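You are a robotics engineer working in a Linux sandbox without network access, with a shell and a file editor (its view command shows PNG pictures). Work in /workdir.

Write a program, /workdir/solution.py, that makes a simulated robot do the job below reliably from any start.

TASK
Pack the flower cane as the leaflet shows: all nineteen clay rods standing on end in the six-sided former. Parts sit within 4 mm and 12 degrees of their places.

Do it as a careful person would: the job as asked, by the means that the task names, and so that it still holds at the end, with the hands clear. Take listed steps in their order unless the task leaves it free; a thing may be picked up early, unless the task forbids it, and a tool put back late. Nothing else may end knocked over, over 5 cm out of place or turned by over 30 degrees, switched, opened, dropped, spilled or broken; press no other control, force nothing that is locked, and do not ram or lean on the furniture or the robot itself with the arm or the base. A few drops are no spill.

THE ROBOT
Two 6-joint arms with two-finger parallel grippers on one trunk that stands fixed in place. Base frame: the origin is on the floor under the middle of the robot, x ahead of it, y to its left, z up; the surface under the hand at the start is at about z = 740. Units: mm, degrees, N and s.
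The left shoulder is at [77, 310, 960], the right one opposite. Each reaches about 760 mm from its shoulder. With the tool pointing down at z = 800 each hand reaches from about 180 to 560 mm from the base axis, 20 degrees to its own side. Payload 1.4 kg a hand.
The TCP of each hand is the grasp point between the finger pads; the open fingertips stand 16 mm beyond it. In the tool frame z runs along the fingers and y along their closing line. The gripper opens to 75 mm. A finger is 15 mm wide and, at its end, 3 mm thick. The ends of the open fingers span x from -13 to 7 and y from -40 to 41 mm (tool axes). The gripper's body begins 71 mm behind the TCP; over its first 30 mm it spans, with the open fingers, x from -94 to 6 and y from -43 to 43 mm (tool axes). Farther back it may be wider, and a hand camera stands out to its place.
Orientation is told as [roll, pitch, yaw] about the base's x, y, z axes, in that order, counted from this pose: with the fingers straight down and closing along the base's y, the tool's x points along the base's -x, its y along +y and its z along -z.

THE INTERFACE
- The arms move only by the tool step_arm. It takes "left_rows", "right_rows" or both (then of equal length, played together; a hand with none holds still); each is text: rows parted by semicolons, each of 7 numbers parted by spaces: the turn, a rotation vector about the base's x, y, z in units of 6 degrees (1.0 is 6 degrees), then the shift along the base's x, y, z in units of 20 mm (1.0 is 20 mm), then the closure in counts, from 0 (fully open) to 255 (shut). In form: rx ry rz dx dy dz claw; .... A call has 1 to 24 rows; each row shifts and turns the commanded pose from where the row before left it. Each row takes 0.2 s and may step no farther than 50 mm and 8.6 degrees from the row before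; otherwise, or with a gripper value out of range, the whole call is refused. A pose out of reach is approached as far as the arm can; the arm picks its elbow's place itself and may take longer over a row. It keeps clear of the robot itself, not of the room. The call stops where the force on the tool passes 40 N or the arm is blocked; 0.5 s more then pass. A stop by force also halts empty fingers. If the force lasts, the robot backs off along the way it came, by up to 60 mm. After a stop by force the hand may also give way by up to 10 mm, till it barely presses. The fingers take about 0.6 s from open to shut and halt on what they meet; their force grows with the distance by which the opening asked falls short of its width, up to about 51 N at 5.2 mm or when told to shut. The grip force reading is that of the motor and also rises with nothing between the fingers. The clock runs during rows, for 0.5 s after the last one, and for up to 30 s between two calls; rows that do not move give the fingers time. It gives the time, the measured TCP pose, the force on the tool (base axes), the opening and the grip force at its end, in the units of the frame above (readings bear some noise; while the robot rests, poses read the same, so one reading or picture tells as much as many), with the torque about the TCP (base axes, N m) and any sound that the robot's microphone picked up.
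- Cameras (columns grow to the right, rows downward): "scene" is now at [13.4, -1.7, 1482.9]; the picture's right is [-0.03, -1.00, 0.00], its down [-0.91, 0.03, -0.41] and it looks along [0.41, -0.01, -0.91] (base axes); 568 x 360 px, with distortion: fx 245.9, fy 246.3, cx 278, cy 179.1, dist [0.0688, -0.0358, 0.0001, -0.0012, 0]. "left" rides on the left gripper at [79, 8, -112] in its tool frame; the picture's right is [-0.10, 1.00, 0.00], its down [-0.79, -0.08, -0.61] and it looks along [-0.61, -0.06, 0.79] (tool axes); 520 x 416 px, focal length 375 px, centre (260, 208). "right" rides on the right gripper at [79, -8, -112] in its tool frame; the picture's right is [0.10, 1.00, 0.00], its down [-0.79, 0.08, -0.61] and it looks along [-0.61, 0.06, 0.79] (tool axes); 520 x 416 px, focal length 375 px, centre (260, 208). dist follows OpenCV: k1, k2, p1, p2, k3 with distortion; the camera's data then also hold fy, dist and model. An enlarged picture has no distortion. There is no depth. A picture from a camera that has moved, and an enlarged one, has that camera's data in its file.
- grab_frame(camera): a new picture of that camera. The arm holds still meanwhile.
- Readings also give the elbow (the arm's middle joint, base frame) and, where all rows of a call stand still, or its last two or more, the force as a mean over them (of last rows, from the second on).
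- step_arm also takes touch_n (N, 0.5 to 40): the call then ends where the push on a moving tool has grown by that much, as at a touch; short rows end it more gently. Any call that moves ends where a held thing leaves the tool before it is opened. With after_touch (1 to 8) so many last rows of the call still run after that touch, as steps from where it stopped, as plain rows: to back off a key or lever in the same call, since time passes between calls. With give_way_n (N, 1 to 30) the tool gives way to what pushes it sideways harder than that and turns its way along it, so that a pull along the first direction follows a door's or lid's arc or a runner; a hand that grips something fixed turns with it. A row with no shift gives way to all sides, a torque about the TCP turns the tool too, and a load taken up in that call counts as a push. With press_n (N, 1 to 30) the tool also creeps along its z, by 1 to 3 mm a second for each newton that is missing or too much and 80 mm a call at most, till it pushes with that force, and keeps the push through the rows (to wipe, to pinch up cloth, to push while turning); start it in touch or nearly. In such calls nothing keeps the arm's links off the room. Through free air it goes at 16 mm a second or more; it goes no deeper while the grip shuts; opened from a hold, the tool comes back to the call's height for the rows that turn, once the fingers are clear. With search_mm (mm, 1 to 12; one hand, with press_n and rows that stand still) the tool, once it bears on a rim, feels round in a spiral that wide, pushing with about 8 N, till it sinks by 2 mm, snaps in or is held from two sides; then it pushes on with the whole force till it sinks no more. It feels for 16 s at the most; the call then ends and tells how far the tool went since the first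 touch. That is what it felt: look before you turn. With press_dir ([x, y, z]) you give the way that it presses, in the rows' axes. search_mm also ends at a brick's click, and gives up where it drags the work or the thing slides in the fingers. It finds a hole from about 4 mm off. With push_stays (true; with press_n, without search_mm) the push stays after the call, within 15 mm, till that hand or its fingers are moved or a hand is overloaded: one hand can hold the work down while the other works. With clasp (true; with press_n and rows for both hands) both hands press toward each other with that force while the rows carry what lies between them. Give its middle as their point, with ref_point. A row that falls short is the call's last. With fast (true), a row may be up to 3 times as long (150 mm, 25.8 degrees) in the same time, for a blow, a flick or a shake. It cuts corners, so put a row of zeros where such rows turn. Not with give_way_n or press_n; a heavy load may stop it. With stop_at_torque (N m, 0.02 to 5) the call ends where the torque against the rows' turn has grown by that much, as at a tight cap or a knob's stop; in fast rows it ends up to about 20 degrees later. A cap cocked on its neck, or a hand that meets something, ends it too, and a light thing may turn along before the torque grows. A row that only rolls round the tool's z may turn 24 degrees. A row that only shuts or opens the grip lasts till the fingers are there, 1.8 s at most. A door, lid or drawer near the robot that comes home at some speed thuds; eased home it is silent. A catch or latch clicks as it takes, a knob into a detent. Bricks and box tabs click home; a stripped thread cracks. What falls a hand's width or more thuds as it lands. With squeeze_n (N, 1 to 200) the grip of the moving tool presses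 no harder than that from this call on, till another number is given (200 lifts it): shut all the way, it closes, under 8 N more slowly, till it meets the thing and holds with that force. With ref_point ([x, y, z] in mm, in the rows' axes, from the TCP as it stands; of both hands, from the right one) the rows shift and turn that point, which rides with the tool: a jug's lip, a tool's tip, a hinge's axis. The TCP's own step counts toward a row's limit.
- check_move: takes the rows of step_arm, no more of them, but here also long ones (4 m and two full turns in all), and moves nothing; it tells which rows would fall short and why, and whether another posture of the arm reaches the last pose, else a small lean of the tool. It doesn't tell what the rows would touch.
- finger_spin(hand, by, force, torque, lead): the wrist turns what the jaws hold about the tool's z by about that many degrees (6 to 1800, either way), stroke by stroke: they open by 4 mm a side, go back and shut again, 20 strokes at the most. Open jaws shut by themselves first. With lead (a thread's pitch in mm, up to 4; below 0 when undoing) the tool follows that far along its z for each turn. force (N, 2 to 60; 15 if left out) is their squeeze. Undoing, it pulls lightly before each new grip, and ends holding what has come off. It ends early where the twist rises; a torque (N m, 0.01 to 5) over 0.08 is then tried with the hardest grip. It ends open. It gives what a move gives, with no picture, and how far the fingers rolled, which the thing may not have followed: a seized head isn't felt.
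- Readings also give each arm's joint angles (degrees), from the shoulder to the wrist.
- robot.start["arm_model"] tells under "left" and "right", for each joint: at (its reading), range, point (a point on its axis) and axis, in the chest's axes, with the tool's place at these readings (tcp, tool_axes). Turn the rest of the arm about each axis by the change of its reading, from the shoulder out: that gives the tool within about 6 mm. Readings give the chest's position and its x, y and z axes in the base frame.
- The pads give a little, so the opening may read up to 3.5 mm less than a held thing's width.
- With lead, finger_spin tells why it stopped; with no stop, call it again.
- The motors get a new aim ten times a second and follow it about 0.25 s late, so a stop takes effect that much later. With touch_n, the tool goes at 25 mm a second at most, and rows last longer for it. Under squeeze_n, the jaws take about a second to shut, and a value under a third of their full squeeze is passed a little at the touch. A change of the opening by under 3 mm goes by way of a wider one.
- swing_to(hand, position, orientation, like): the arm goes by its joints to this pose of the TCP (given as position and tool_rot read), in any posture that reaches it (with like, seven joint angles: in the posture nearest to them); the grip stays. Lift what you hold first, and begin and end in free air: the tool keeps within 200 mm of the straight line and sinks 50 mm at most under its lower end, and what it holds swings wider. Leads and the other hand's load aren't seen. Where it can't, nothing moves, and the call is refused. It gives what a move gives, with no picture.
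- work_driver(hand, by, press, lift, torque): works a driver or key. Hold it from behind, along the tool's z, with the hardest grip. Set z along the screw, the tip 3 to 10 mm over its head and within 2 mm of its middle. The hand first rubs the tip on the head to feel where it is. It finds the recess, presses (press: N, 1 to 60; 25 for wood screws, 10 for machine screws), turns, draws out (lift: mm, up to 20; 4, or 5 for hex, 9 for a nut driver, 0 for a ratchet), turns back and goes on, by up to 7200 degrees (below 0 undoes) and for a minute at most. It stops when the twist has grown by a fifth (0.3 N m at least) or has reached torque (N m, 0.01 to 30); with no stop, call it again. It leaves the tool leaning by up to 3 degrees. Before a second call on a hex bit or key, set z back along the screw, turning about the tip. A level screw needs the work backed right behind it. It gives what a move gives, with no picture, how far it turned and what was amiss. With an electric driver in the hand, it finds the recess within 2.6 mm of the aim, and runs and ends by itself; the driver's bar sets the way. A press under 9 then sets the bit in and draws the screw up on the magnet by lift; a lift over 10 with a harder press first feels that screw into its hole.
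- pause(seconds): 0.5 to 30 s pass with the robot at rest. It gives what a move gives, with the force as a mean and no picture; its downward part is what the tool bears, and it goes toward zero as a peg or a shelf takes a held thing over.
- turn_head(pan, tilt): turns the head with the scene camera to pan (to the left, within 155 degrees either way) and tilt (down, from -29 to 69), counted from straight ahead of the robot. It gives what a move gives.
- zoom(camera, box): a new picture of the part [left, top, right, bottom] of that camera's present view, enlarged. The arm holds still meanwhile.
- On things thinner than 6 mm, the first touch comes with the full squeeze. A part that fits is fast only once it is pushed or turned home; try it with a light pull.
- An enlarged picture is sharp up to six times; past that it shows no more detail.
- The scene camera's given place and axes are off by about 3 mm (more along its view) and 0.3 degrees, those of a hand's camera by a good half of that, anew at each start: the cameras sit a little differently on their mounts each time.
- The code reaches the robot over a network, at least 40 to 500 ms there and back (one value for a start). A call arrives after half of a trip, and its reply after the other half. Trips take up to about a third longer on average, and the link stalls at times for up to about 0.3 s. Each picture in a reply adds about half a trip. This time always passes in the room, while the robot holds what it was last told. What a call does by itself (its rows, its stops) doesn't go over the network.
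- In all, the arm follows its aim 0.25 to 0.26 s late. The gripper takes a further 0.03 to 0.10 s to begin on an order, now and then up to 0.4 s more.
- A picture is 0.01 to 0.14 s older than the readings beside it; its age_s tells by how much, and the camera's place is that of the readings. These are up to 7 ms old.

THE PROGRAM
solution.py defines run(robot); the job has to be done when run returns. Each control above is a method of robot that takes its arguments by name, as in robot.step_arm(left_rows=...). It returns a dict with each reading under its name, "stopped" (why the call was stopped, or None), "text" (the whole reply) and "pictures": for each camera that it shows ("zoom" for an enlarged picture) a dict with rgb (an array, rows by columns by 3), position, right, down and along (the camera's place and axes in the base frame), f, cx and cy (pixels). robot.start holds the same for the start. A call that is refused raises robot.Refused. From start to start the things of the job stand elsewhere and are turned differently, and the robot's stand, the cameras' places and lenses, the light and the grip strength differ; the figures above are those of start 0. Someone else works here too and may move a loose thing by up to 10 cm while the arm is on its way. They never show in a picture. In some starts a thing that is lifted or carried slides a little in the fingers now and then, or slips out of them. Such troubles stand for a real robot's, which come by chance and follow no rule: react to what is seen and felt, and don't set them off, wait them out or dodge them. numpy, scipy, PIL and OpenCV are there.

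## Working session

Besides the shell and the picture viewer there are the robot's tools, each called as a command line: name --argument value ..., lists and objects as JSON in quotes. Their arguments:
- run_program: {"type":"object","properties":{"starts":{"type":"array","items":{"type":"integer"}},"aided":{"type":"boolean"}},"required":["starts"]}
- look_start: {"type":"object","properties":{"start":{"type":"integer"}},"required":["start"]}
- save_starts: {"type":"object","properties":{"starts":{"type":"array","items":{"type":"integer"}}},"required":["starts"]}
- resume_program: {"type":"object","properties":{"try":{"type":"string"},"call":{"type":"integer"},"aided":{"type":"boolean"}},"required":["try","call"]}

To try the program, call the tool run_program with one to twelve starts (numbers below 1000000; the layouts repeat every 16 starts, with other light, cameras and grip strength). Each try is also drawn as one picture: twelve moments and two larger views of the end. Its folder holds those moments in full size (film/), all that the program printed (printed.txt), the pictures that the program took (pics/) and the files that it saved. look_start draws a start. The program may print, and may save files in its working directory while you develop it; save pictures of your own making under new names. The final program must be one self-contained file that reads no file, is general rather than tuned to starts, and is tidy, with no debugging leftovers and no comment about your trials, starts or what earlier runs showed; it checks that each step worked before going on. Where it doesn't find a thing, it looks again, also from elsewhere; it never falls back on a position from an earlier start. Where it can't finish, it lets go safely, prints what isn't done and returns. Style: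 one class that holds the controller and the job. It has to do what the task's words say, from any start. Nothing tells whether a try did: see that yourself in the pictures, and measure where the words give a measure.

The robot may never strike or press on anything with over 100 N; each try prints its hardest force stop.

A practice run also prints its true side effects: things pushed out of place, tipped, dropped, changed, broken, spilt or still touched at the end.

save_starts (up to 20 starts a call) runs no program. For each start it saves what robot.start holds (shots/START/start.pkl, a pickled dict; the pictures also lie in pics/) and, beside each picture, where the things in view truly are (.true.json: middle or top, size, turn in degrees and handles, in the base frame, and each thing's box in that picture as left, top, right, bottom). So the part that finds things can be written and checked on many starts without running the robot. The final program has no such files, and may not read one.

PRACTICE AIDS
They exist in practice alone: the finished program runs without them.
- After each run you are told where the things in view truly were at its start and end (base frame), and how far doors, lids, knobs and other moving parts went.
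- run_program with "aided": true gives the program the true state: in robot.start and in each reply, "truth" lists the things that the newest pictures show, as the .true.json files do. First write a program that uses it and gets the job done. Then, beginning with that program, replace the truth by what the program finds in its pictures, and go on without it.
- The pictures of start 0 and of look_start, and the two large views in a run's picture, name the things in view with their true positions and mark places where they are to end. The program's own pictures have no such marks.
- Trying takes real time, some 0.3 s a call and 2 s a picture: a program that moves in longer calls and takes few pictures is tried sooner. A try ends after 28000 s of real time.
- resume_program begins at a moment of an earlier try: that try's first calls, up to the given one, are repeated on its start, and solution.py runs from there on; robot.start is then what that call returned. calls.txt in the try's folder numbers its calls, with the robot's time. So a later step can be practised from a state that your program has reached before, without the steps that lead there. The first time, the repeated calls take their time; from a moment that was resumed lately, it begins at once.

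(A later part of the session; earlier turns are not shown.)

```bash
cd /workdir && cat src/c_kin.py; cat src/z_dev.py; cat build.py; cat tmp/t_lie.py
```

```text
# ---------------------------------------------------------------- arms

FINGERS_DOWN = np.diag([-1., 1., -1.])
WRIST_TO_TCP, TCP_TO_TIPS = np.array([44, 0, 166.3]), np.array([1, 0, 14.5])
UPPER_ARM, FOREARM, WRIST_LINK = np.array([0, 0, 264.]), np.array([245, 0, 60.]), np.array([0, 0, -74.])
JOINT_LIMITS = np.array([[-140, -88, -88, -178, -88, -118], [140, 118, 85, -2, 88, 118]])

# Outlying points of the hand, each with the x or the z that it needs to stay off the robot's own stand.
OUTLIERS = np.array([(0, 0, 0, 205, 850), (79, 0, -126, 190, 840), (-95, 40, -86, 178, 880), (-95, -40, -86, 178, 880),
                     (0, 55, -86, 178, 880), (0, -55, -86, 178, 880)], float)

# How far each link stays behind its command when it goes up or down, the least step that it makes without
# sticking, and the lag over which its gear winds up.
USUAL_LAG = np.array([[.54, 1.27, .76, .62, .74, .6], [-.56, -1.68, -1., -.67, -.8, -.61]])
LEAST_STEP = np.array([.3, .8, .9, 1., .7, .7])
GEAR_PLAY = np.array([.2, 1.3, .5, .5, .42, .42])
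IN_PLANE = np.array([0, 1, 1, 1, 0, 0])

# What the readings don't tell: joint zeros, sag, wind-up of the gears, the place of the arm's base and
# of its hand, and a remainder that holds only near the present posture.
ZERO, SAG, WINDUP, BASE, MOUNT, NEARBY = slice(0, 6), slice(6, 10), slice(10, 16), slice(16, 19), slice(19, 25), slice(25, 31)
USUAL_ERRORS = np.r_[np.zeros(10), .178, .08, .02, .01, .088, .062, np.zeros(15)]
ERROR_SPREAD = np.r_[1.2, 1.2, 1.5, 2, 2, 2.5, 1, 1, 3, 3, .03, .03, .03, .03, .03, .03, 9, 9, 3,
                     3, 3, 3, 1.5, 1.5, 1.5, 1.5, 1.5, 1.5, .3, .3, .3]


def forward(arm, joints):
    """The TCP's pose at these joint angles, and the levers of the hand's weight about joints 2 to 5."""
    q = np.moveaxis(joints, -1, 0)
    R1 = spin(2, q[0])
    R2, R3, R4 = (R1 @ spin(1, a) for a in np.cumsum(q[1:4], 0))
    R = R4 @ spin(0, q[4]) @ spin(2, q[5]) @ FINGERS_DOWN
    p2 = arm.shoulder + 20 * R1[..., 0]
    p3 = p2 + R2 @ UPPER_ARM
    p4 = p3 + R3 @ FOREARM
    wrist = p4 + R4 @ WRIST_LINK
    mass = wrist + R @ [10., 0, 60]
    axles = ((R1[..., 1], p2), (R1[..., 1], p3), (R1[..., 1], p4), (R4[..., 0], wrist))
    levers = np.stack([np.cross(mass - point, axis)[..., 2] for axis, point in axles], -1)
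    return pose(R, wrist + R @ WRIST_TO_TCP), levers / 400


def inverse(arm, T):
    """The joint angles for a pose of the TCP, and the elbow's bend, which is 0 out of reach."""
    w = T[..., :3, 3] - T[..., :3, :3] @ WRIST_TO_TCP - arm.shoulder
    swing = np.degrees(np.arctan2(w[..., 1], w[..., 0]))
    M = spin(2, -swing) @ T[..., :3, :3] @ FINGERS_DOWN
    pitch = np.arctan2(M[..., 0, 2], M[..., 2, 2])
    r = np.hypot(w[..., 0], w[..., 1]) - 20 - WRIST_LINK[2] * np.sin(pitch)
    z = w[..., 2] - WRIST_LINK[2] * np.cos(pitch)
    a, b = UPPER_ARM[2], np.linalg.norm(FOREARM)
    bend = np.arccos(np.clip((r * r + z * z - a * a - b * b) / (2 * a * b), -1, 1))
    lean = np.arctan2(r, z) - np.arctan2(b * np.sin(bend), a + b * np.cos(bend))
    elbow = bend - math.atan2(FOREARM[0], FOREARM[2])
    rest = [lean, elbow, pitch - lean - elbow, -np.arcsin(np.clip(M[..., 1, 2], -1, 1)), np.arctan2(M[..., 1, 0], M[..., 1, 1])]
    return np.stack([swing, *np.degrees(rest)], -1), np.degrees(bend)


def sagging(arm, joints, errors):
    bent = np.zeros(np.broadcast_shapes(joints.shape, errors[..., ZERO].shape))
    bent[..., 1:5] = errors[..., SAG] * forward(arm, joints)[1]
    return errors[..., ZERO] + bent


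def mounting(errors):
    return nudged(shift(*TCP_TO_TIPS), errors[..., MOUNT])


def displacement(errors):
    step = errors[..., NEARBY].copy()
    step[..., :3] += errors[..., BASE]
    return step


def link_angles(arm, errors=None):
    """Where the links stand: the motors are ahead of them by the gears' wind-up."""
    errors = arm.errors if errors is None else errors
    return arm.reading - errors[..., WINDUP] * arm.wound


def loading(arm, links):
    """How the joints' friction compares with the usual: the second joint's grows with the arm's reach."""
    return np.r_[1, .1 + .93 * forward(arm, links)[1][0], np.ones(4)]


def hand_pose(arm, links=None, errors=None):
    """The true pose of the hand, as far as it is known."""
    errors = arm.errors if errors is None else errors
    links = link_angles(arm, errors) if links is None else links
    return nudged(forward(arm, links + sagging(arm, links, errors))[0] @ mounting(errors), displacement(errors))


def tool_pose(arm, H):
    back = displacement(arm.errors)
    return pose(turned(-back[3:]) @ H[..., :3, :3], H[..., :3, 3] - back[:3]) @ invert(mounting(arm.errors))


def links_for(arm, H):
    true = inverse(arm, tool_pose(arm, H))[0]
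    return true - sagging(arm, true - sagging(arm, true, arm.errors), arm.errors)


def strain(arm, H):
    """How awkward these hand poses are for the arm: infinite where it can't work at them."""
    joints, bend = inverse(arm, tool_pose(arm, H))
    joints = joints - arm.errors[ZERO]
    spare = np.minimum(joints - JOINT_LIMITS[0], JOINT_LIMITS[1] - joints).min(-1)
    room = (carry(H, OUTLIERS[:, :3])[..., ::2] - OUTLIERS[:, 3:]).max(-1).min(-1)
    cost = ((np.maximum(56 - bend, 0) / 12) ** 2 + (np.maximum(14 - spare, 0) / 6) ** 2 + (joints[..., 4] / 60) ** 2
            + (np.maximum(38 - room, 0) / 10) ** 2)
    return np.where((bend > 25) & (spare > 4) & (room > 20), cost, np.inf)


def sensitivity(arm, T):
    """How a thing that the hand's camera sees at T would move with each of the arm's errors."""
    relative = invert(hand_pose(arm)) @ T
    return difference(hand_pose(arm, errors=arm.errors + 1e-2 * np.eye(len(arm.errors))) @ relative, T).T / 1e-2


def doubt(arm, T):
    """The covariance of a pose that is measured with the hand's camera."""
    J = sensitivity(arm, T)
    return J @ arm.spread @ J.T


def hand_solids(arm, gap):
    """The hand's convex pieces, with how much more room than the fingertips each needs."""
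    pieces = finger_corners(gap) + BODY + [carry(arm.camera, CAMERA)]
    return list(zip(pieces, (0, 0, 2, 2, 4, 4, 5, 5, 5)))


def clearance(solids, poses, points, ground):
    """The room between the hand, at each of these poses, and the points and the ground."""
    room = np.full(len(poses), 30.)
    local = carry(invert(poses), points)
    for corners, extra in solids:
        floor = ground if extra < 4 else TILE_Z + 3
        room = np.minimum(room, carry(poses, corners)[..., 2].min(1) - floor - extra + 1.5)
        i, j = np.nonzero(((local > corners.min(0) - 30) & (local < corners.max(0) + 30)).all(2))
        planes = faces(corners)
        np.minimum.at(room, i, (local[i, j] @ planes[:, :3].T + planes[:, 3]).max(1) - extra)
    return room


def level_pose(yaw, tilt, position):
    """A hand whose fingers close level, across the yaw, and lean toward it by the tilt."""
    return pose(spin(2, yaw) @ spin(1, -np.asarray(tilt, float)) @ FINGERS_DOWN, position)


def lean_cost(H):
    """A hand that leans far sees less, above all when it leans away from its camera."""
    tilt = np.degrees(np.arcsin(np.clip(-H[..., 2, 0], -1, 1)))
    return (np.maximum(tilt - 10, 0) / 25) ** 2 + (np.maximum(-tilt, 0) / 22) ** 2


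def grips_on(rod):
    """Every way to take a rod as it rests: the hand's poses in the rod's frame, with widths and costs. A lying
    rod is taken across or by its ends; a filler across only if its thin wings are off the ground."""
    body, T = RODS[rod.kind], rod.pose
    corners, axis = carry(T, body.corners), T[:3, 2]
    top = corners[:, 2].max()
    if stands(T):
        corners = corners[corners[:, 2] > T[2, 3]]
        depth = 11. if rod.kind == "filler" else 8.
        ways = [(T[:3, :3] @ spin(2, angle)[:, 0], carry(T, np.array([x, y, 0])) + 13 * np.sign(axis[2]) * axis, depth, cost)
                for angle, x, y, cost in body.grips]
    else:
        depth = top - (corners[:, 2] - axis[2] * body.corners[:, 2]).min() - (1. if rod.kind in ("filler", "leaf") else 2.5)
        wings = carry(T, np.array([(7., 22, 0), (7, -22, 0)]))[:, 2].min() - corners[:, 2].min()
        ways = [(np.cross(UP, axis), T[:3, 3] + along * axis, depth - along * axis[2], 0) for along in (-9, -4, 4, 9)
                if rod.kind != "filler" or wings + along * axis[2] > 7]
        ways.append((axis, T[:3, 3], top - T[2, 3] + 2, 1 if abs(axis[2]) < .45 else 6))
    tilts = np.arange(-45, 56, 5)
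    pad = np.insert(np.vstack([dotted(PAD * s + (1 - s) * PAD.mean(0), 1) for s in (1, .8, .6)]), 1, 0, axis=1)
    pads = carry(level_pose(0, tilts, (0, 0, 0)), pad)
    lowest = pads[..., 2].min(1)
    poses, widths, costs = [], [], []
    for (closing, middle, depth, cost), sign in itertools.product(ways, (1, -1)):
        used = pads[..., 2] < lowest[:, None] + min(depth, 10)
        ahead = (pads[..., 0] * used).sum(1) / used.sum(1)
        across = sign * unit(closing * [1, 1, 0])
        span, front = corners @ across, np.cross(across, UP)
        middle = (middle + across * ((span.max() + span.min()) / 2 - middle @ across)) * [1, 1, 0]
        tips = middle - np.outer(ahead, front) + np.outer(top - depth - lowest, UP)
        poses.append(invert(T) @ level_pose(math.degrees(math.atan2(front[1], front[0])), tilts, tips))
        widths += [np.ptp(span)] * len(tilts)
        costs += [cost] * len(tilts)
    return Record(poses=np.vstack(poses), widths=np.array(widths), costs=np.array(costs, float))


def grip_depths(grips):
    """How far the fingers reach down past the top of an upright rod."""
    return HALF - carry(grips.poses, FINGER[0])[..., 2].min(-1)


import pickle, time, traceback, os
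np.set_printoptions(precision=2, suppress=True, linewidth=220)


class Recorder:
    def __init__(s, robot):
        s._r = robot; s.start = robot.start; s.Refused = robot.Refused; s.calls = []
    def __getattr__(s, name):
        def call(**k):
            r = getattr(s._r, name)(**k)
            s.calls.append((name, k, {a: ({c: {x: y for x, y in p.items() if x != 'rgb'} for c, p in b.items()} if a == 'pictures' else b) for a, b in r.items()}))
            return r
        return call


class Dev(CanePacker):
    moves = []; time = 0; drawn = 0; mended = 0
    def log(s, *a):
        print('%d %.0f' % (len(s.robot.calls), s.time), *[round(float(x), 2) if isinstance(x, float) else x for x in a], flush=True, file=LOG)
        if str(a[0]).startswith(('final', 'MEND', 'INJ')): print(len(s.robot.calls), *a[:6], flush=True)
    def draw(s, view, thing, T, others=()):
        Tc = invert(view.pose) @ T
        m = visible_marks(view, thing, Tc, [p @ view.pose for p in others])
        im = np.uint8(255 * (view.image / 255) ** .8)
        if len(m):
            sp, ac = projected(view, m, Tc); o, t = find_edges(view, m, sp, ac, 2)
            for p, a, b in zip(sp, o, t): cv2.circle(im, np.int32(p + .5), 1, (0, 255, 0) if abs(a) < .9 and b > 0 else (255, 0, 0), -1)
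        os.makedirs('dbg', exist_ok=True); s.drawn += 1
        cv2.imwrite('dbg_%04d_%d.jpg' % (len(s.robot.calls), s.drawn), im[..., ::-1])
    def open_slots(s):
        if sum(x.rod is not None for x in s.slots) >= LIMIT: return []
        return super().open_slots()
    def cross(s, arm, goal, gap=None):
        s.inject = arm.held is not None and RNG.random() < INJECT
        return super().cross(arm, goal, gap)
    def move(s, arm, waypoints, **k):
        if getattr(s, 'inject', False):
            s.inject = False
            path = s.route(arm, waypoints, 20); n = int(len(path) * min(RNG.uniform(.05, 1.3), 1)) or 1
            super().move(arm, path[:n][::-1][::4][::-1], **k)
            s.log('INJECT drop', arm.held.kind, (hand_pose(arm) @ arm.held.pose)[:3, 3])
            s.jaws(arm, arm.gap + 12); s.jaws(arm, 0)
            raise RuntimeError('injected slip')
        return super().move(arm, waypoints, **k)
    def snapshot(s):
        s.snaps.append((len(s.robot.calls), pickle.dumps({k: v for k, v in s.__dict__.items() if k not in ('robot', 'snaps')})))
    def look(s, *a, **k):
        s.snapshot(); return super().look(*a, **k)


def run(robot):
    global RNG, LOG
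    LOG = open('log.txt', 'w')
    RNG = np.random.default_rng(int(robot.start['pictures']['scene']['rgb'].sum()) + SALT)
    t0 = time.time(); rec = Recorder(robot); job = Dev(rec); job.snaps = []
    try:
        job.run()
    except BaseException:
        traceback.print_exc(file=__import__('sys').stdout)
    pickle.dump((robot.start, rec.calls, job.moves, job.snaps), open('log.pkl', 'wb'))
    print('wall %.0f cpu %.0f' % (time.time() - t0, time.process_time()))
import sys,re,os
src=''.join(open('src/%s.py'%n).read() for n in('a_geo','b_vis','c_kin','d_job'))
if sys.argv[1]=='final':
    out=''.join(l for l in src.splitlines(True) if not l.rstrip().endswith('#D'))
else:
    out=src+open('src/z_dev.py').read()+'\nLIMIT=%s\nINJECT=%s\nSALT=%s\n'%(sys.argv[1],os.environ.get('INJECT',0),os.environ.get('SALT',0))
open(sys.argv[2] if len(sys.argv)>2 else 'solution.py','w').write(out);compile(out,'s','exec')
import sys,copy
exec(open('tmp/t_plan.py').read().split("if __name__=='__main__':\n for f")[0])
rng=np.random.default_rng(int(sys.argv[1]));files=sorted(glob.glob('runs/01[01]*/log.pkl'))
def chain(j,slot,rods,depth=0):
    s=''
    for _ in range(7):
        p=j.plan(slot,rods)
        if not p: return s+'FAIL'
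        for a in j.arms:a.parked=a is not p.arm
        s+=p.arm.side[0].upper()+'%d'%np.degrees(np.arcsin(-(p.rod.pose@p.grip)[2,0])).round()+'w%d'%p.width+('T' if p.gap-p.width<10 else '')
        j.loose=[r for r in j.loose if r is not p.rod]
        if p.direct: return s
        g=Record(poses=p.grip[None],widths=np.array([p.width]),costs=np.zeros(1))
        c,_,pl,rest=j.best_staging(p.arm,p.rod,g,np.zeros(1),*j.stages(p.rod,slot));lean=np.linalg.norm(difference(pl,rest)[3:])
        rods=[make_rod(slot.kind,rest)];j.loose+=rods;s+='>' if lean<1 else '(%.0f)>'%lean
        if not stands(rest): s+='[%d]'%min(RODS[slot.kind].rests,key=lambda a:rest[2,:3]@spin(2,a)[:,0])
    return s+'LOOP'
for f in files[int(sys.argv[1])%2::2]:
    j0=surveyed(f);j0.robot=None
    for kind in sys.argv[2:]:
        j=copy.deepcopy(j0);st=j.stock(kind);rod=st[rng.integers(len(st))]
        k=KINDS.index(kind);j.loose=[r for r in j.loose if KINDS.index(r.kind)>k]
        sl=[s for s in j.slots if s.kind==kind];slot=sl[rng.integers(len(sl))]
        for s in j.slots:
            if KINDS.index(s.kind)<=k and s is not slot: s.rod=make_rod(s.kind,j.former@s.place)
        side=rng.choice(RODS[kind].rests+[0]*2*(kind=='filler'))
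        for _ in range(50):
            T=resting(kind,side,rng.uniform(0,360),*(rod.pose[:2,3]+rng.uniform(-30,30,2)),heights(kind,rod.pose)[0])
            if overlap(kind,T,j.solids_near(T))==0 and apart(T,j.former)>95:break
        r=make_rod(kind,T);j.loose.append(r);t0=time.time()
        print(f[14:17],kind,side,T[:3,3].round(),chain(j,slot,[r]),'%.0fs'%(time.time()-t0),flush=True)
```

```bash
cd /workdir && cat src/b_vis.py
```

```text
# ---------------------------------------------------------------- pictures

def tints(colours):
    """Red over green and blue over green, in logarithms."""
    level = np.log(colours + 12.)
    return level[..., 0] - level[..., 1], level[..., 2] - level[..., 1]


def is_white(colours):
    red, blue = tints(colours)
    return (blue - red > -.27) & (colours[..., 1] > 85)


def is_wood(colours):
    red, blue = tints(colours)
    return (red > .07) & (red < .5) & (blue < -.17) & (blue > -.8) & (colours[..., 1] > 60)


def colour_gains(picture):
    """Channel gains that give the table's wood its usual tint."""
    colours = cv2.blur(picture["rgb"], (3, 3)).astype(float)
    wood = colours[is_wood(colours) & (colours[..., 1] > 100)]
    if len(wood) < 3000:
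        return np.ones(3)
    red, blue = np.median(tints(wood), 1)
    return np.exp(np.clip([.16 - red, 0, -.33 - blue], -.07, .07) * [1, 1, .6])


def clay_maps(image):
    """How surely each pixel shows each kind of clay, from 0 to 1."""
    red, blue = tints(image)
    margins = [np.minimum(np.minimum(-red - .05, blue + .1), blue - red - .1) / .07,
               np.minimum(np.minimum(-red - .12, -blue - .3), .65 * red - blue + .05) / .1,
               np.minimum(red - .05, blue + .3 * red - .1) / .09,
               np.minimum(red - .05, -.8 * red - blue - .5) / .15]
    return np.clip(.5 + np.stack(margins, -1) / 2, 0, 1).astype(np.float32)


def make_view(picture, gains):
    """A picture with its lens, its camera's pose, and the solids (camera frame) that block its sight."""
    u, _, vt = np.linalg.svd(np.array([picture["right"], picture["down"], picture["along"]]).T)
    image = cv2.GaussianBlur(np.float32(np.minimum(picture["rgb"] * gains, 255 * gains.min())), (0, 0), .6)
    return Record(pose=pose(u @ vt, picture["position"]), image=image, clay=clay_maps(image),
                  focal=np.array([picture["f"], picture.get("fy", picture["f"])]),
                  centre=np.array([picture["cx"], picture["cy"]]) - .5,
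                  dist=np.array(picture.get("dist", np.zeros(5)), float),
                  size=np.array(image.shape[1::-1]), blockers=[], covered=np.zeros(image.shape[:2], np.uint8))


def pixels(view, points):
    """Where points of the camera's frame show."""
    p = points[..., :2] / np.maximum(points[..., 2:], 1e-3)
    if view.dist.any():
        k1, k2, p1, p2, k3 = view.dist
        r, x, y = np.minimum((p * p).sum(-1, keepdims=True), 2.2), p[..., :1], p[..., 1:]
        p = p * (1 + r * (k1 + r * (k2 + r * k3))) + np.concatenate(
            [2 * p1 * x * y + p2 * (r + 2 * x * x), p1 * (r + 2 * y * y) + 2 * p2 * x * y], -1)
    return p * view.focal + view.centre


def shows(view, points):
    """Where points of the base frame show."""
    return pixels(view, carry(invert(view.pose), np.asarray(points, float)))


def ray(view, pixel):
    """The direction (camera frame) in which a pixel looks."""
    direction = np.r_[(pixel - view.centre) / view.focal, 1]
    for _ in range(6):
        direction[:2] += (pixel - pixels(view, direction)) / view.focal
    return unit(direction)


def on_level(view, pixel, z):
    direction = view.pose[:3, :3] @ ray(view, pixel)
    return view.pose[:3, 3] + direction * (z - view.pose[2, 3]) / min(direction[2], -.05)


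def within(view, spots, margin=0):
    return ((spots >= margin) & (spots <= view.size - 1 - margin)).all(-1)


def sample(image, spots, border=cv2.BORDER_REPLICATE):
    spots = spots.astype(np.float32)
    return cv2.remap(image, spots[..., 0], spots[..., 1], cv2.INTER_LINEAR, borderMode=border)


def paint(canvas, spots, value=1):
    hull = cv2.convexHull(np.int32(np.clip(spots, -2000, 2000) * 16))
    return cv2.fillConvexPoly(canvas, hull, value, shift=4)


def block(view, corners):
    """Notes a convex solid (camera frame) that hides what lies behind it."""
    view.blockers.append(faces(corners))
    paint(view.covered, pixels(view, corners))


def hidden(planes, eye, points, margin):
    a = planes[:, :3] @ eye + planes[:, 3] - margin
    b = points @ planes[:, :3].T + planes[:, 3] - margin
    t = a / np.where(a == b, 1e-9, a - b)
    enters = np.where((a > 0) & (b <= 0), t, 0).max(1)
    leaves = np.where((a <= 0) & (b > 0), t, 1).min(1)
    return ~((a > 0) & (b > 0)).any(1) & (enters < leaves)


def visible_marks(view, thing, T, others=()):
    """The marks of a thing at T (camera frame) that can be seen past the other solids (same frame)."""
    m, eye = thing.marks, invert(T)[:3, 3]
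    sight = unit(eye - m[:, :3])
    a, b = (sight * m[:, 6:9]).sum(1), (sight * m[:, 9:12]).sum(1)
    sharp = a * view.focal[0] / T[2, 3] > .9
    facing = np.select([m[:, 15] == OUTLINE, m[:, 15] == CREASE], [a * b < 0, np.maximum(a, b) > 0], (a > .25) & sharp)
    points = carry(T, m[:, :3])
    m = m[facing & (points[:, 2] > 20) & within(view, pixels(view, points), 4)]
    for k, planes in enumerate(thing.solids):
        m = m[(m[:, 17] == k) | ~hidden(planes, eye, m[:, :3], -.05)]
    for planes, margin in [(p, .8) for p in view.blockers] + [(p, -.2) for p in others]:
        m = m[~hidden(planes, np.zeros(3), carry(T, m[:, :3]), margin)]
    return m


def projected(view, marks, T):
    """The marks' pixels, and the directions across them toward their outer side."""
    points = carry(T, marks[:, :3])
    spots = pixels(view, points)
    along, side = (pixels(view, points + .1 * marks[:, k:k + 3] @ T[:3, :3].T) - spots for k in (3, 12))
    across = unit(np.c_[along[:, 1], -along[:, 0]])
    return spots, across * np.where((across * side).sum(1) < 0, -1, 1)[:, None]


def profiles(image, spots, across, radius):
    line = spots[:, None] + np.arange(-radius, radius + 1)[:, None] * across[:, None]
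    along = np.c_[-across[:, 1], across[:, 0]][:, None]
    return sum(sample(image, line + k * along) for k in (-1.2, 0, 1.2)) / 3


def find_edges(view, marks, spots, across, radius):
    """How far across each mark the nearest fitting edge lies, and how much it can be trusted."""
    colour = profiles(view.image, spots, across, radius + 2)
    slope = (colour[:, 2:] - colour[:, :-2]) / 2
    is_print = marks[:, 15] == PRINT
    strength = np.where(is_print[:, None], slope.sum(2) / math.sqrt(3), np.linalg.norm(slope, axis=2))
    middle = strength[:, 1:-1]
    score = middle * ((middle >= strength[:, 2:]) & (middle > strength[:, :-2]))
    rows = np.flatnonzero((marks[:, 16] != NO_CLAY) & ~is_print)
    if len(rows):
        clay = profiles(view.clay, spots[rows], across[rows], radius + 3)[np.arange(len(rows)), :, np.int_(marks[rows, 16])]
        score[rows] *= clay[:, :-6] * (1 - clay[:, 6:])
    steps = np.arange(-radius, radius + 1)
    k = np.argmax(np.minimum(score, 25 + .3 * score) * np.exp(-.6 * (steps / radius) ** 2), 1)
    i = np.arange(len(k))
    a, b, c = strength[i, k], strength[i, k + 1], strength[i, k + 2]
    offset = steps[k] + np.clip(.5 * (a - c) / np.minimum(a - 2 * b + c, -1e-6), -1, 1)
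    return offset, np.clip((score[i, k] - 2) / 10, 0, 1)


def firmness(mm, degrees):
    """The information matrix of a pose that is known to within these bounds."""
    return np.diag(1 / np.r_[np.ones(3) * mm, np.ones(3) * degrees] ** 2)


def both(R):
    return np.kron(np.eye(2), R)


def track(view, thing, T, prior, radii, others=(), anchor=None):
    """Fits a thing's pose to the picture's edges. The pose, and the prior information that ties it to the
    anchor, are in the base frame. Gives the pose, the picture's information on it, and the share and the
    count of the visible marks that were met."""
    back, axes = invert(view.pose), both(view.pose[:3, :3])
    T, anchor = back @ T, back @ (T if anchor is None else anchor)
    prior, others = axes.T @ prior @ axes, [planes @ view.pose for planes in others]
    for stage, radius in enumerate(radii):
        if stage in (0, len(radii) - 2):
            marks = visible_marks(view, thing, T, others)
        if len(marks) < 12:
            return Record(pose=view.pose @ T, information=np.zeros((6, 6)), support=0., count=0, visible=0)
        spots, across = projected(view, marks, T)
        offset, trust = find_edges(view, marks, spots, across, radius)
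        if radius > 1.2 * view.focal[0] / T[2, 3]:
            trust = trust * np.where((marks[:, 15] == PRINT) & (marks[:, 16] != NO_CLAY), .2, 1)
        found, lens = spots + offset[:, None] * across, across * view.focal
        for step in range(5):
            points = carry(T, marks[:, :3])
            gradient = np.c_[lens, -(lens * points[:, :2]).sum(1) / points[:, 2]] / points[:, 2:]
            J = np.c_[gradient, np.radians(np.cross(points - T[:3, 3], gradient))]
            miss = ((found - pixels(view, points)) * across).sum(1)
            scale = max(.45 * radius * .72 ** step, .4)
            weight = trust / (1 + (miss / scale) ** 2) ** 2 / (3 * scale ** 2)
            information = J.T @ (J * weight[:, None])
            T = nudged(T, np.linalg.solve(information + prior, J.T @ (weight * miss) + prior @ difference(anchor, T)))
    met = (np.abs(miss) < max(.8, .2 * view.focal[0] / T[2, 3])) & (trust > 0)
    return Record(pose=view.pose @ T, information=axes @ information @ axes.T,
                  support=met.mean(), count=met.sum(), visible=len(met))


def slid_to(view, T, pixel):
    """A pose (camera frame) swung about the camera so that its origin shows at the pixel."""
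    axis = np.cross(unit(T[:3, 3]), ray(view, pixel))
    return pose(turned(np.degrees(axis))) @ T


def spot_former(view):
    """Finds the bright hexagon on its dark plate in a view of the whole table."""
    xs, ys = np.arange(200, 760, 2.), np.arange(-450, 450, 2.)
    grid = np.stack(np.meshgrid(xs, ys, [FLOOR_Z + 12], indexing="ij"), -1)[:, :, 0]
    level = np.log(sample(view.image, shows(view, grid)).mean(2) + 10)
    patch = np.stack(np.meshgrid(*[np.arange(-88, 89, 2.)] * 2, indexing="ij"), -1)
    found = []
    for yaw in range(-45, 45, 5):
        local = patch @ spin(2, yaw)[:2, :2]
        radius = (local @ normals(regular(1, 6)).T).max(2)
        wall, plate = (radius > 46) & (radius < 52), (radius > 58) & (np.abs(local).max(2) < 66)
        score = cv2.filter2D(level, -1, np.float32(wall / wall.sum() - plate / plate.sum()))
        i, j = np.unravel_index(score.argmax(), score.shape)
        found.append((score[i, j], pose(spin(2, yaw), (xs[i], ys[j], FLOOR_Z))))
    return max(found, key=lambda f: f[0])


def match_edges(view, thing, guesses, reach, others=()):
    """Slides each guess (base frame) by up to so many pixels to where its marks lie on the picture's edges.
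    Gives the poses, best first."""
    level = np.log(view.image.mean(2) + 15)
    slopes = [cv2.GaussianBlur(cv2.Sobel(level, cv2.CV_32F, *d), (0, 0), 1.5) for d in ((1, 0), (0, 1))]
    moves = np.stack(np.meshgrid(*[np.arange(-reach, reach + 1, 2.)] * 2), -1).reshape(-1, 1, 2)
    others, found = [planes @ view.pose for planes in others], []
    for T in invert(view.pose) @ np.array(guesses):
        marks = visible_marks(view, thing, T, others)
        marks = marks[::1 + len(marks) // 300]
        if len(marks) >= 12:
            spots, across = projected(view, marks, T)
            slope = sum(sample(g, spots + moves, cv2.BORDER_CONSTANT) * n for g, n in zip(slopes, across.T))
            score = np.clip(np.where(marks[:, 15] == PRINT, slope, np.abs(slope)), -1.2, 1.2).sum(1) / (len(marks) + 15)
            found.append((score.max(), view.pose @ slid_to(view, T, pixels(view, T[:3, 3]) + moves[score.argmax(), 0])))
    return [T for _, T in sorted(found, key=lambda f: -f[0])]


def lock_on(view, thing, T, reach):
    """A first pose for tracking a level thing that may show up to so many pixels from where it is expected."""
    sight = T[:3, 3] - view.pose[:3, 3]
    guesses = [pose(spin(2, angle * reach / 8) @ T[:3, :3], T[:3, 3] + sight * depth * reach / 1000)
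               for angle in np.linspace(-1, 1, 7) for depth in (-1, 0, 1)]
    return (match_edges(view, thing, guesses, reach) + [T])[0]


def grounded(view, kind, T, ground):
    """A rod's pose, moved along the line of sight until it touches the ground."""
    return pose(T[:3, :3], on_level(view, shows(view, T[:3, 3]), T[2, 3] + ground - heights(kind, T)[0]))


def clay_patch(view, kind):
    """+1 where the kind's clay shows, -1 where something else does, and 0 where the hand is in the way."""
    return (2 * view.clay[..., KINDS.index(kind)] - 1) * (1 - view.covered)


def match_outlines(view, evidence, kind, guesses, reach):
    """Slides each guess (base frame) by up to reach mm to where its silhouette takes in the most clay.
    Gives (area in mm2, share of the silhouette, pose), best first."""
    back = invert(view.pose)
    middle = (back @ guesses[0])[:3, 3]
    grain = .7 * view.focal[0] / middle[2]
    half, slack = 52, math.ceil(reach / .7)
    origin = pixels(view, middle)
    steps = np.arange(-half - slack, half + slack + 1) * grain
    patch = sample(cv2.blur(evidence, (math.ceil(grain) | 1,) * 2), origin + np.stack(np.meshgrid(steps, steps), -1),
                   cv2.BORDER_CONSTANT)
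    patch = cv2.morphologyEx(patch, cv2.MORPH_CLOSE, np.ones((3, 3)))
    moves = np.stack(np.meshgrid(*[np.arange(-slack, slack + 1)] * 2), -1)
    toll = np.where(np.linalg.norm(moves, axis=2) > slack, 1e4, 0)
    found = []
    for guess in guesses:
        T = back @ guess
        spots = (pixels(view, carry(T, RODS[kind].corners)) - origin) / grain + half
        inside = cv2.resize(paint(np.zeros((6 * half + 3,) * 2, np.float32), 3 * spots + 1), (2 * half + 1,) * 2,
                            interpolation=cv2.INTER_AREA)
        rim = cv2.dilate(inside, np.ones((5, 5))) - inside
        score = cv2.matchTemplate(patch, inside - .5 * rim, cv2.TM_CCORR) - .5 * rim.sum() - toll
        k = np.unravel_index(score.argmax(), score.shape)
        direction = ray(view, pixels(view, T[:3, 3]) + moves[k] * grain)
        T = pose(T[:3, :3], direction * T[2, 3] / direction[2])
        found.append((.49 * score[k], score[k] / inside.sum(), view.pose @ T))
    return sorted(found, key=lambda f: -f[0])


def pale_end(view, T):
    """How much paler a petal's end face is on its inner half than on its outer half."""
    z = HALF * np.sign((view.pose[:3, 3] - T[:3, 3]) @ T[:3, 2])
    half = np.stack(np.meshgrid(np.linspace(3, 7.5, 6), np.linspace(-4.5, 4.5, 9), [z]), -1)[:, :, 0]
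    spots = [shows(view, carry(T, half * [sign, 1, 1])) for sign in (-1, 1)]
    inner, outer = (np.log(sample(view.image, s)[..., 1].mean() + 12) for s in spots)
    return inner - outer


def rest_poses(kind, x, y, ground, lying=True):
    yaws = [0] if kind == "centre" else range(0, 360, 10)
    poses = [resting(kind, None, yaw, x, y, ground) for yaw in yaws]
    if lying:
        sides = [side for side in RODS[kind].rests if side >= 0]
        poses += [resting(kind, side, yaw, x, y, ground) for side in sides
                  for yaw in range(0, 180 if side in (0, 180) else 360, 12)]
    return poses


def fit_resting(view, kind, guesses, reach, others):
    """The fits of a rod that rests level, from among the guesses, best first."""
    ranked = match_outlines(view, clay_patch(view, kind), kind, guesses, reach)
    tried, fits = [], []
    for area, share, T in ranked:
        if len(tried) == 6 or area < .85 * ranked[0][0] or share < .2:
            break
        if all(np.linalg.norm(turn_of(T[:3, :3] @ other[:3, :3].T)) >= 22 for other in tried):
            tried.append(T)
            prior = firmness(6, [1, 1, 1 if kind == "centre" and stands(T) else 10])
            fit = track(view, RODS[kind], T, prior, (7, 5, 3, 2, 2), others)
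            fit.pose = pose(spin(2, heading(fit.pose @ invert(T))) @ T[:3, :3], fit.pose[:3, 3])
            fit.score = fit.support + area / ranked[0][0] + (.6 * pale_end(view, fit.pose) if kind == "petal" and stands(T) else 0)
            fits.append(fit)
    return sorted(fits, key=lambda fit: -fit.score)


def fit_askew(view, evidence, kind, places, reach, others):
    """The best fit of a rod near one of the places, turned in any way."""
    turns = [spin(2, yaw) @ spin(1, tilt) @ spin(2, twist - yaw) for tilt in range(0, 91, 18)
             for yaw in np.linspace(0, 180 if tilt == 90 else 360, min(1 + tilt // 3, 10 if tilt == 90 else 18), endpoint=False)
             for twist in (range(0, 360, 24) if kind != "centre" else [0])]
    ranked = [found for place in places for found in match_outlines(view, evidence, kind, pose(turns, place), reach)[:40]]
    fits = [track(view, RODS[kind], T, firmness(12, 12), (14, 10, 7, 5, 3, 2, 2), others) for _, _, T in ranked]
    return max(fits, key=lambda fit: fit.support * fit.count / (fit.count + 20))


def overlap(kind, T, solids):
    """How deep a rod at this pose would reach into other solids."""
    points = carry(T, RODS[kind].skin)
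    return max([0] + [-(points @ planes[:, :3].T + planes[:, 3]).max(1).min() for planes in solids])


def fit_packed(view, kind, T, place, others):
    """The fit of a rod in the former that stood at T, and may since have shifted, turned or tipped inward."""
    fits = [track(view, RODS[kind], T, firmness(1.5, [1, 1, 4]), (8, 5, 3, 2), others)]
    if (fits[0].support < .65 or tilt_of(T) > 4) and fits[0].visible >= 40:
        leans = [(0, 0)] + list(itertools.product((8, 16, 24, 32), (-50, -25, 0, 25, 50)))
        guesses = [place @ pose(spin(2, way) @ spin(1, -lean) @ spin(2, yaw - way)) for lean, way in leans
                   for yaw in (range(-21, 22, 7) if kind != "centre" else [0])]
        guesses = [guess @ shift(-.25 * tilt_of(guess)) for guess in guesses]
        reach = round(6 * view.focal[0] / np.linalg.norm(view.pose[:3, 3] - T[:3, 3]))
        starts = match_edges(view, RODS[kind], guesses, reach, others)
        starts = starts[:6] + [start for start in starts[6:] if tilt_of(start) < 4][:2]
        fits += [track(view, RODS[kind], start, firmness(1.5, [1, 1, 4] if tilt_of(start) < 4 else 5), (5, 3, 2, 2), others)
                 for start in starts]
    return max(fits, key=lambda fit: fit.support * fit.count / (fit.count + 10) - .004 * min(tilt_of(fit.pose), 12)
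               - .1 * max(overlap(kind, fit.pose, others) - 1, 0) * (tilt_of(fit.pose) > 4))


def convincing(fit):
    return fit.support > .45 and fit.count > 20


def ground_under(view, x, y):
    ring = at_height(regular(20, 24) + [x, y], TILE_Z)
    colours = sample(view.image, shows(view, ring)[None])
    return TILE_Z if is_white(colours).sum() > is_wood(colours).sum() else TABLE_Z


def blobs_of(evidence, least):
    """The middles of the patches of clay with at least so many pixels, largest first."""
    mask = cv2.morphologyEx(np.uint8(evidence > 0), cv2.MORPH_CLOSE, np.ones((3, 3)))
    _, _, stats, middles = cv2.connectedComponentsWithStats(cv2.morphologyEx(mask, cv2.MORPH_OPEN, np.ones((5, 5))))
    return [middles[k] for k in 1 + np.argsort(-stats[1:, 4]) if stats[k, 4] >= least]


def spot_rods(view, kind, ignore):
    """The rods of one kind in an enlarged view of the table, as (fit, pose)."""
    evidence = np.where(ignore, -1, clay_patch(view, kind)).astype(np.float32)
    found = []
    for _ in range(14):
        blobs = cv2.morphologyEx(np.uint8(evidence > 0), cv2.MORPH_CLOSE, np.ones((3, 3)))
        count, labels, stats, middles = cv2.connectedComponentsWithStats(blobs)
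        if count < 2 or stats[1:, 4].max() < 60:
            break
        k = 1 + stats[1:, 4].argmax()
        x, y, _ = on_level(view, middles[k], TILE_Z + HALF)
        scale = view.focal[0] / carry(invert(view.pose), np.array([x, y, TILE_Z]))[2]
        corners = np.array([stats[k, :2], stats[k, :2] + stats[k, 2:4]])
        if not (150 < x < 800 and abs(y) < 750 and 200 < stats[k, 4] / scale ** 2 < 4500 and within(view, corners, 2).all()):
            evidence[labels == k] = -1
            continue
        ground = ground_under(view, x, y)
        x, y, _ = on_level(view, middles[k], ground + HALF - 3)
        guesses = rest_poses(kind, x, y, ground)
        ranked = match_outlines(view, evidence, kind, guesses, 6 + max(0, stats[k, 2:4].max() / scale - 45) / 2)
        bonus = [(.04 * stands(T) + (.25 * pale_end(view, T) if kind == "petal" and stands(T) else 0)) for _, _, T in ranked]
        best = int(np.argmax([area / ranked[0][0] + extra for (area, _, _), extra in zip(ranked, bonus)]))
        _, fit, T = ranked[best]
        T = grounded(view, kind, T, ground)
        found.append((fit, T))
        taken = paint(np.zeros_like(blobs), shows(view, carry(T, RODS[kind].corners)))
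        evidence[cv2.dilate(taken, np.ones((3, 3))) > 0] = -1
        if fit < .3:
            evidence[labels == k] = -1
    return found


def spot_leaflets(view):
    """The corners (base frame) of the white cards that lean back at the table's far side."""
    white = cv2.morphologyEx(np.uint8(is_white(view.image)), cv2.MORPH_OPEN, np.ones((2, 2)))
    cards = []
    for contour in cv2.findContours(white, cv2.RETR_EXTERNAL, cv2.CHAIN_APPROX_NONE)[0]:
        if cv2.contourArea(contour) < 2000:
            continue
        quad = cv2.approxPolyN(contour, 4)[0].astype(float)
        quad = quad[np.argsort(quad[:, 1])]
        feet = np.array([on_level(view, p, TABLE_Z + 1) for p in sorted(quad[2:], key=lambda p: p[0])])
        if not 480 < feet[:, 0].min() < 1000 or on_level(view, quad[:2].mean(0), TABLE_Z)[0] < feet[:, 0].mean() + 300:
            continue
        rise = 304 * (UP * math.cos(math.radians(26)) + np.cross(UP, unit(feet[1] - feet[0])) * math.sin(math.radians(26)))
        cards.append(np.vstack([feet, feet + rise]))
    return cards


def clutter_points(view, cards):
    """Points on the leaflets and on the extruder's green barrel."""
    u, v = (a.reshape(-1, 1) for a in np.meshgrid(np.linspace(-.02, 1.02, 24), np.linspace(0, 1, 20)))
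    points = [card[0] + u * (card[1] - card[0]) + v * (card[2] - card[0]) for card in cards]
    red, blue = tints(view.image)
    count, labels, stats, _ = cv2.connectedComponentsWithStats(np.uint8((red < -.3) & (blue < 0) & (blue > .75 * red)))
    for k in 1 + np.flatnonzero(stats[1:, 4] > 60):
        spots = np.argwhere(labels == k)[:, ::-1]
        feet = np.array([on_level(view, spot, TABLE_Z + 12) for spot in spots[::3]])
        foot = feet[np.linalg.norm(feet - view.pose[:3, 3], axis=1).argmin()]
        middle = foot[:2] + 12 * unit(foot[:2] - view.pose[:2, 3])
        points += [at_height(regular(20, 10) + middle, foot[2] + z) for z in range(10, 141, 13)]
    return np.vstack(points + [np.zeros((0, 3))])


def level_spots(view, former):
    """Places on the bare table between the arms where a rod can be stood."""
    spots = []
    for x, y in itertools.product(range(210, 480, 40), range(-280, 281, 40)):
        disc = np.vstack([at_height(regular(r, 16) + [x, y], TABLE_Z) for r in (6, 18, 30, 40)])
        clear = np.abs(carry(invert(former), np.array([x, y, FLOOR_Z]))).max() > PLATE + 45
        if clear and is_wood(sample(view.image, shows(view, disc)[None])).all():
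            spots.append(np.array([x, y, TABLE_Z]))
    return spots
```

```bash
cd /workdir && cat tmp/t_plan.py; cat tmp/ed.py; ls runs | tail -20; ls tmp
```

```text
import sys,glob,os
exec(open('tmp/sol.py').read())
class Fake:
    Refused=KeyError
    def __init__(s,st,log):
        s.start=st;s.calls=[];s.P=[l for l in log if l[0]=='grab_frame'][0][2];s.Z=[l[2] for l in log if l[0]=='zoom' and l[1]['camera']=='scene']
    def turn_head(s,**k):pass
    def grab_frame(s,**k):return s.P
    def zoom(s,**k):return s.Z.pop(0)
def surveyed(f):
    st,log=pickle.load(open(f,'rb'));j=Dev(Fake(st,log));j.log=lambda *a:0
    for a in j.arms:a.parked=True
    j.survey();return j
if __name__=='__main__':
 for f in sorted(glob.glob('runs/01[01]*/log.pkl')):
    if sys.argv[1:] and f[14:17] not in sys.argv[1:]: continue
    t0=time.time();j=surveyed(f);out=[];n=len(j.loose)
    while j.open_slots():
        slot=j.next_slot();rods=j.stock(slot.kind);s=''
        for _ in range(4):
            p=j.plan(slot,rods)
            if not p: s+='FAIL';break
            for a in j.arms:a.parked=a is not p.arm
            s+=p.arm.side[0].upper()+'%d'%np.degrees(np.arcsin(-(p.rod.pose@p.grip)[2,0])).round()+('' if stands(p.rod.pose) else 'ly')+('w' if p.width>30 else 'n' if p.width<18 and slot.kind=='leaf' else '')+('T' if p.gap-p.width<10 else '')
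            j.loose=[r for r in j.loose if r is not p.rod]
            if p.direct: break
            g=Record(poses=p.grip[None],widths=np.array([p.width]),costs=np.zeros(1))
            c,_,pl,rest=j.best_staging(p.arm,p.rod,g,np.zeros(1),*j.stages(p.rod,slot));lean=np.linalg.norm(difference(pl,rest)[3:])
            rods=[make_rod(slot.kind,rest)];j.loose+=rods;s+='>' if lean<1 else '(%.0f)>'%lean
        slot.rod=make_rod(slot.kind,j.former@slot.place);out.append(s)
    print(f[14:17],int(f[14:17])%16,j.former[:2,3].round(),n,len(j.spots),'%.0fs'%(time.time()-t0),' '.join(out),flush=True)
def sub(path, old, new, count=1):
    s=open(path).read()
    assert s.count(old)>=1, old
    open(path,'w').write(s.replace(old,new,count))
def between(path, a, b, new):
    s=open(path).read(); i=s.index(a); j=s.index(b,i) if b else len(s)
    open(path,'w').write(s[:i]+new+s[j:])
K='src/c_kin.py'; J='src/d_job.py'; G='src/a_geo.py'; V='src/b_vis.py'
018_start170
018_start175
019_start175
020_start101
020_start162
020_start164
020_start171
021_start171
022_start160
022_start166
022_start169
022_start175
023_start193
023_start195
023_start197
023_start199
023_start200
023_start203
023_start204
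023_start206
B.pkl
a.png
b.png
col.py
e1.py
e2.py
e3.py
e4.py
ed.py
fin.py
fing.pkl
fitfing.py
fitformer.py
fitrods.py
fitshape.py
fitshape2.py
geo.py
hyst.pkl
k1.py
k2.py
k3.py
k4.py
k5.py
kin0.py
m.png
m0.png
m1.png
m2.py
mo.py
mont.py
o0.txt
o1.txt
o2.txt
ortho.py
plot.py
probe_tail.py
px.pkl
s_centre.png
s_filler.png
s_leaf.png
s_petal.png
shape_centre.pkl
shape_filler.pkl
shape_leaf.pkl
shape_petal.pkl
sol.py
solution_020.py
t.py
t2.py
t_acc.py
t_aim.py
t_bend.py
t_cls.py
t_cog.py
t_col.py
t_cov.py
t_dbg.py
t_drift.py
t_drop.py
t_e8.py
t_hyst.py
t_insp.py
t_lag.py
t_lag2.py
t_lie.py
t_ly.py
t_mv.py
t_pack.py
t_plan.py
t_play.py
t_probe.py
t_probe2.py
t_probe3.py
t_raw.py
t_rel.py
t_rel2.py
t_rip.py
t_round.py
t_scene.py
t_slide.py
t_tau.py
t_true.py
t_x2.py
```

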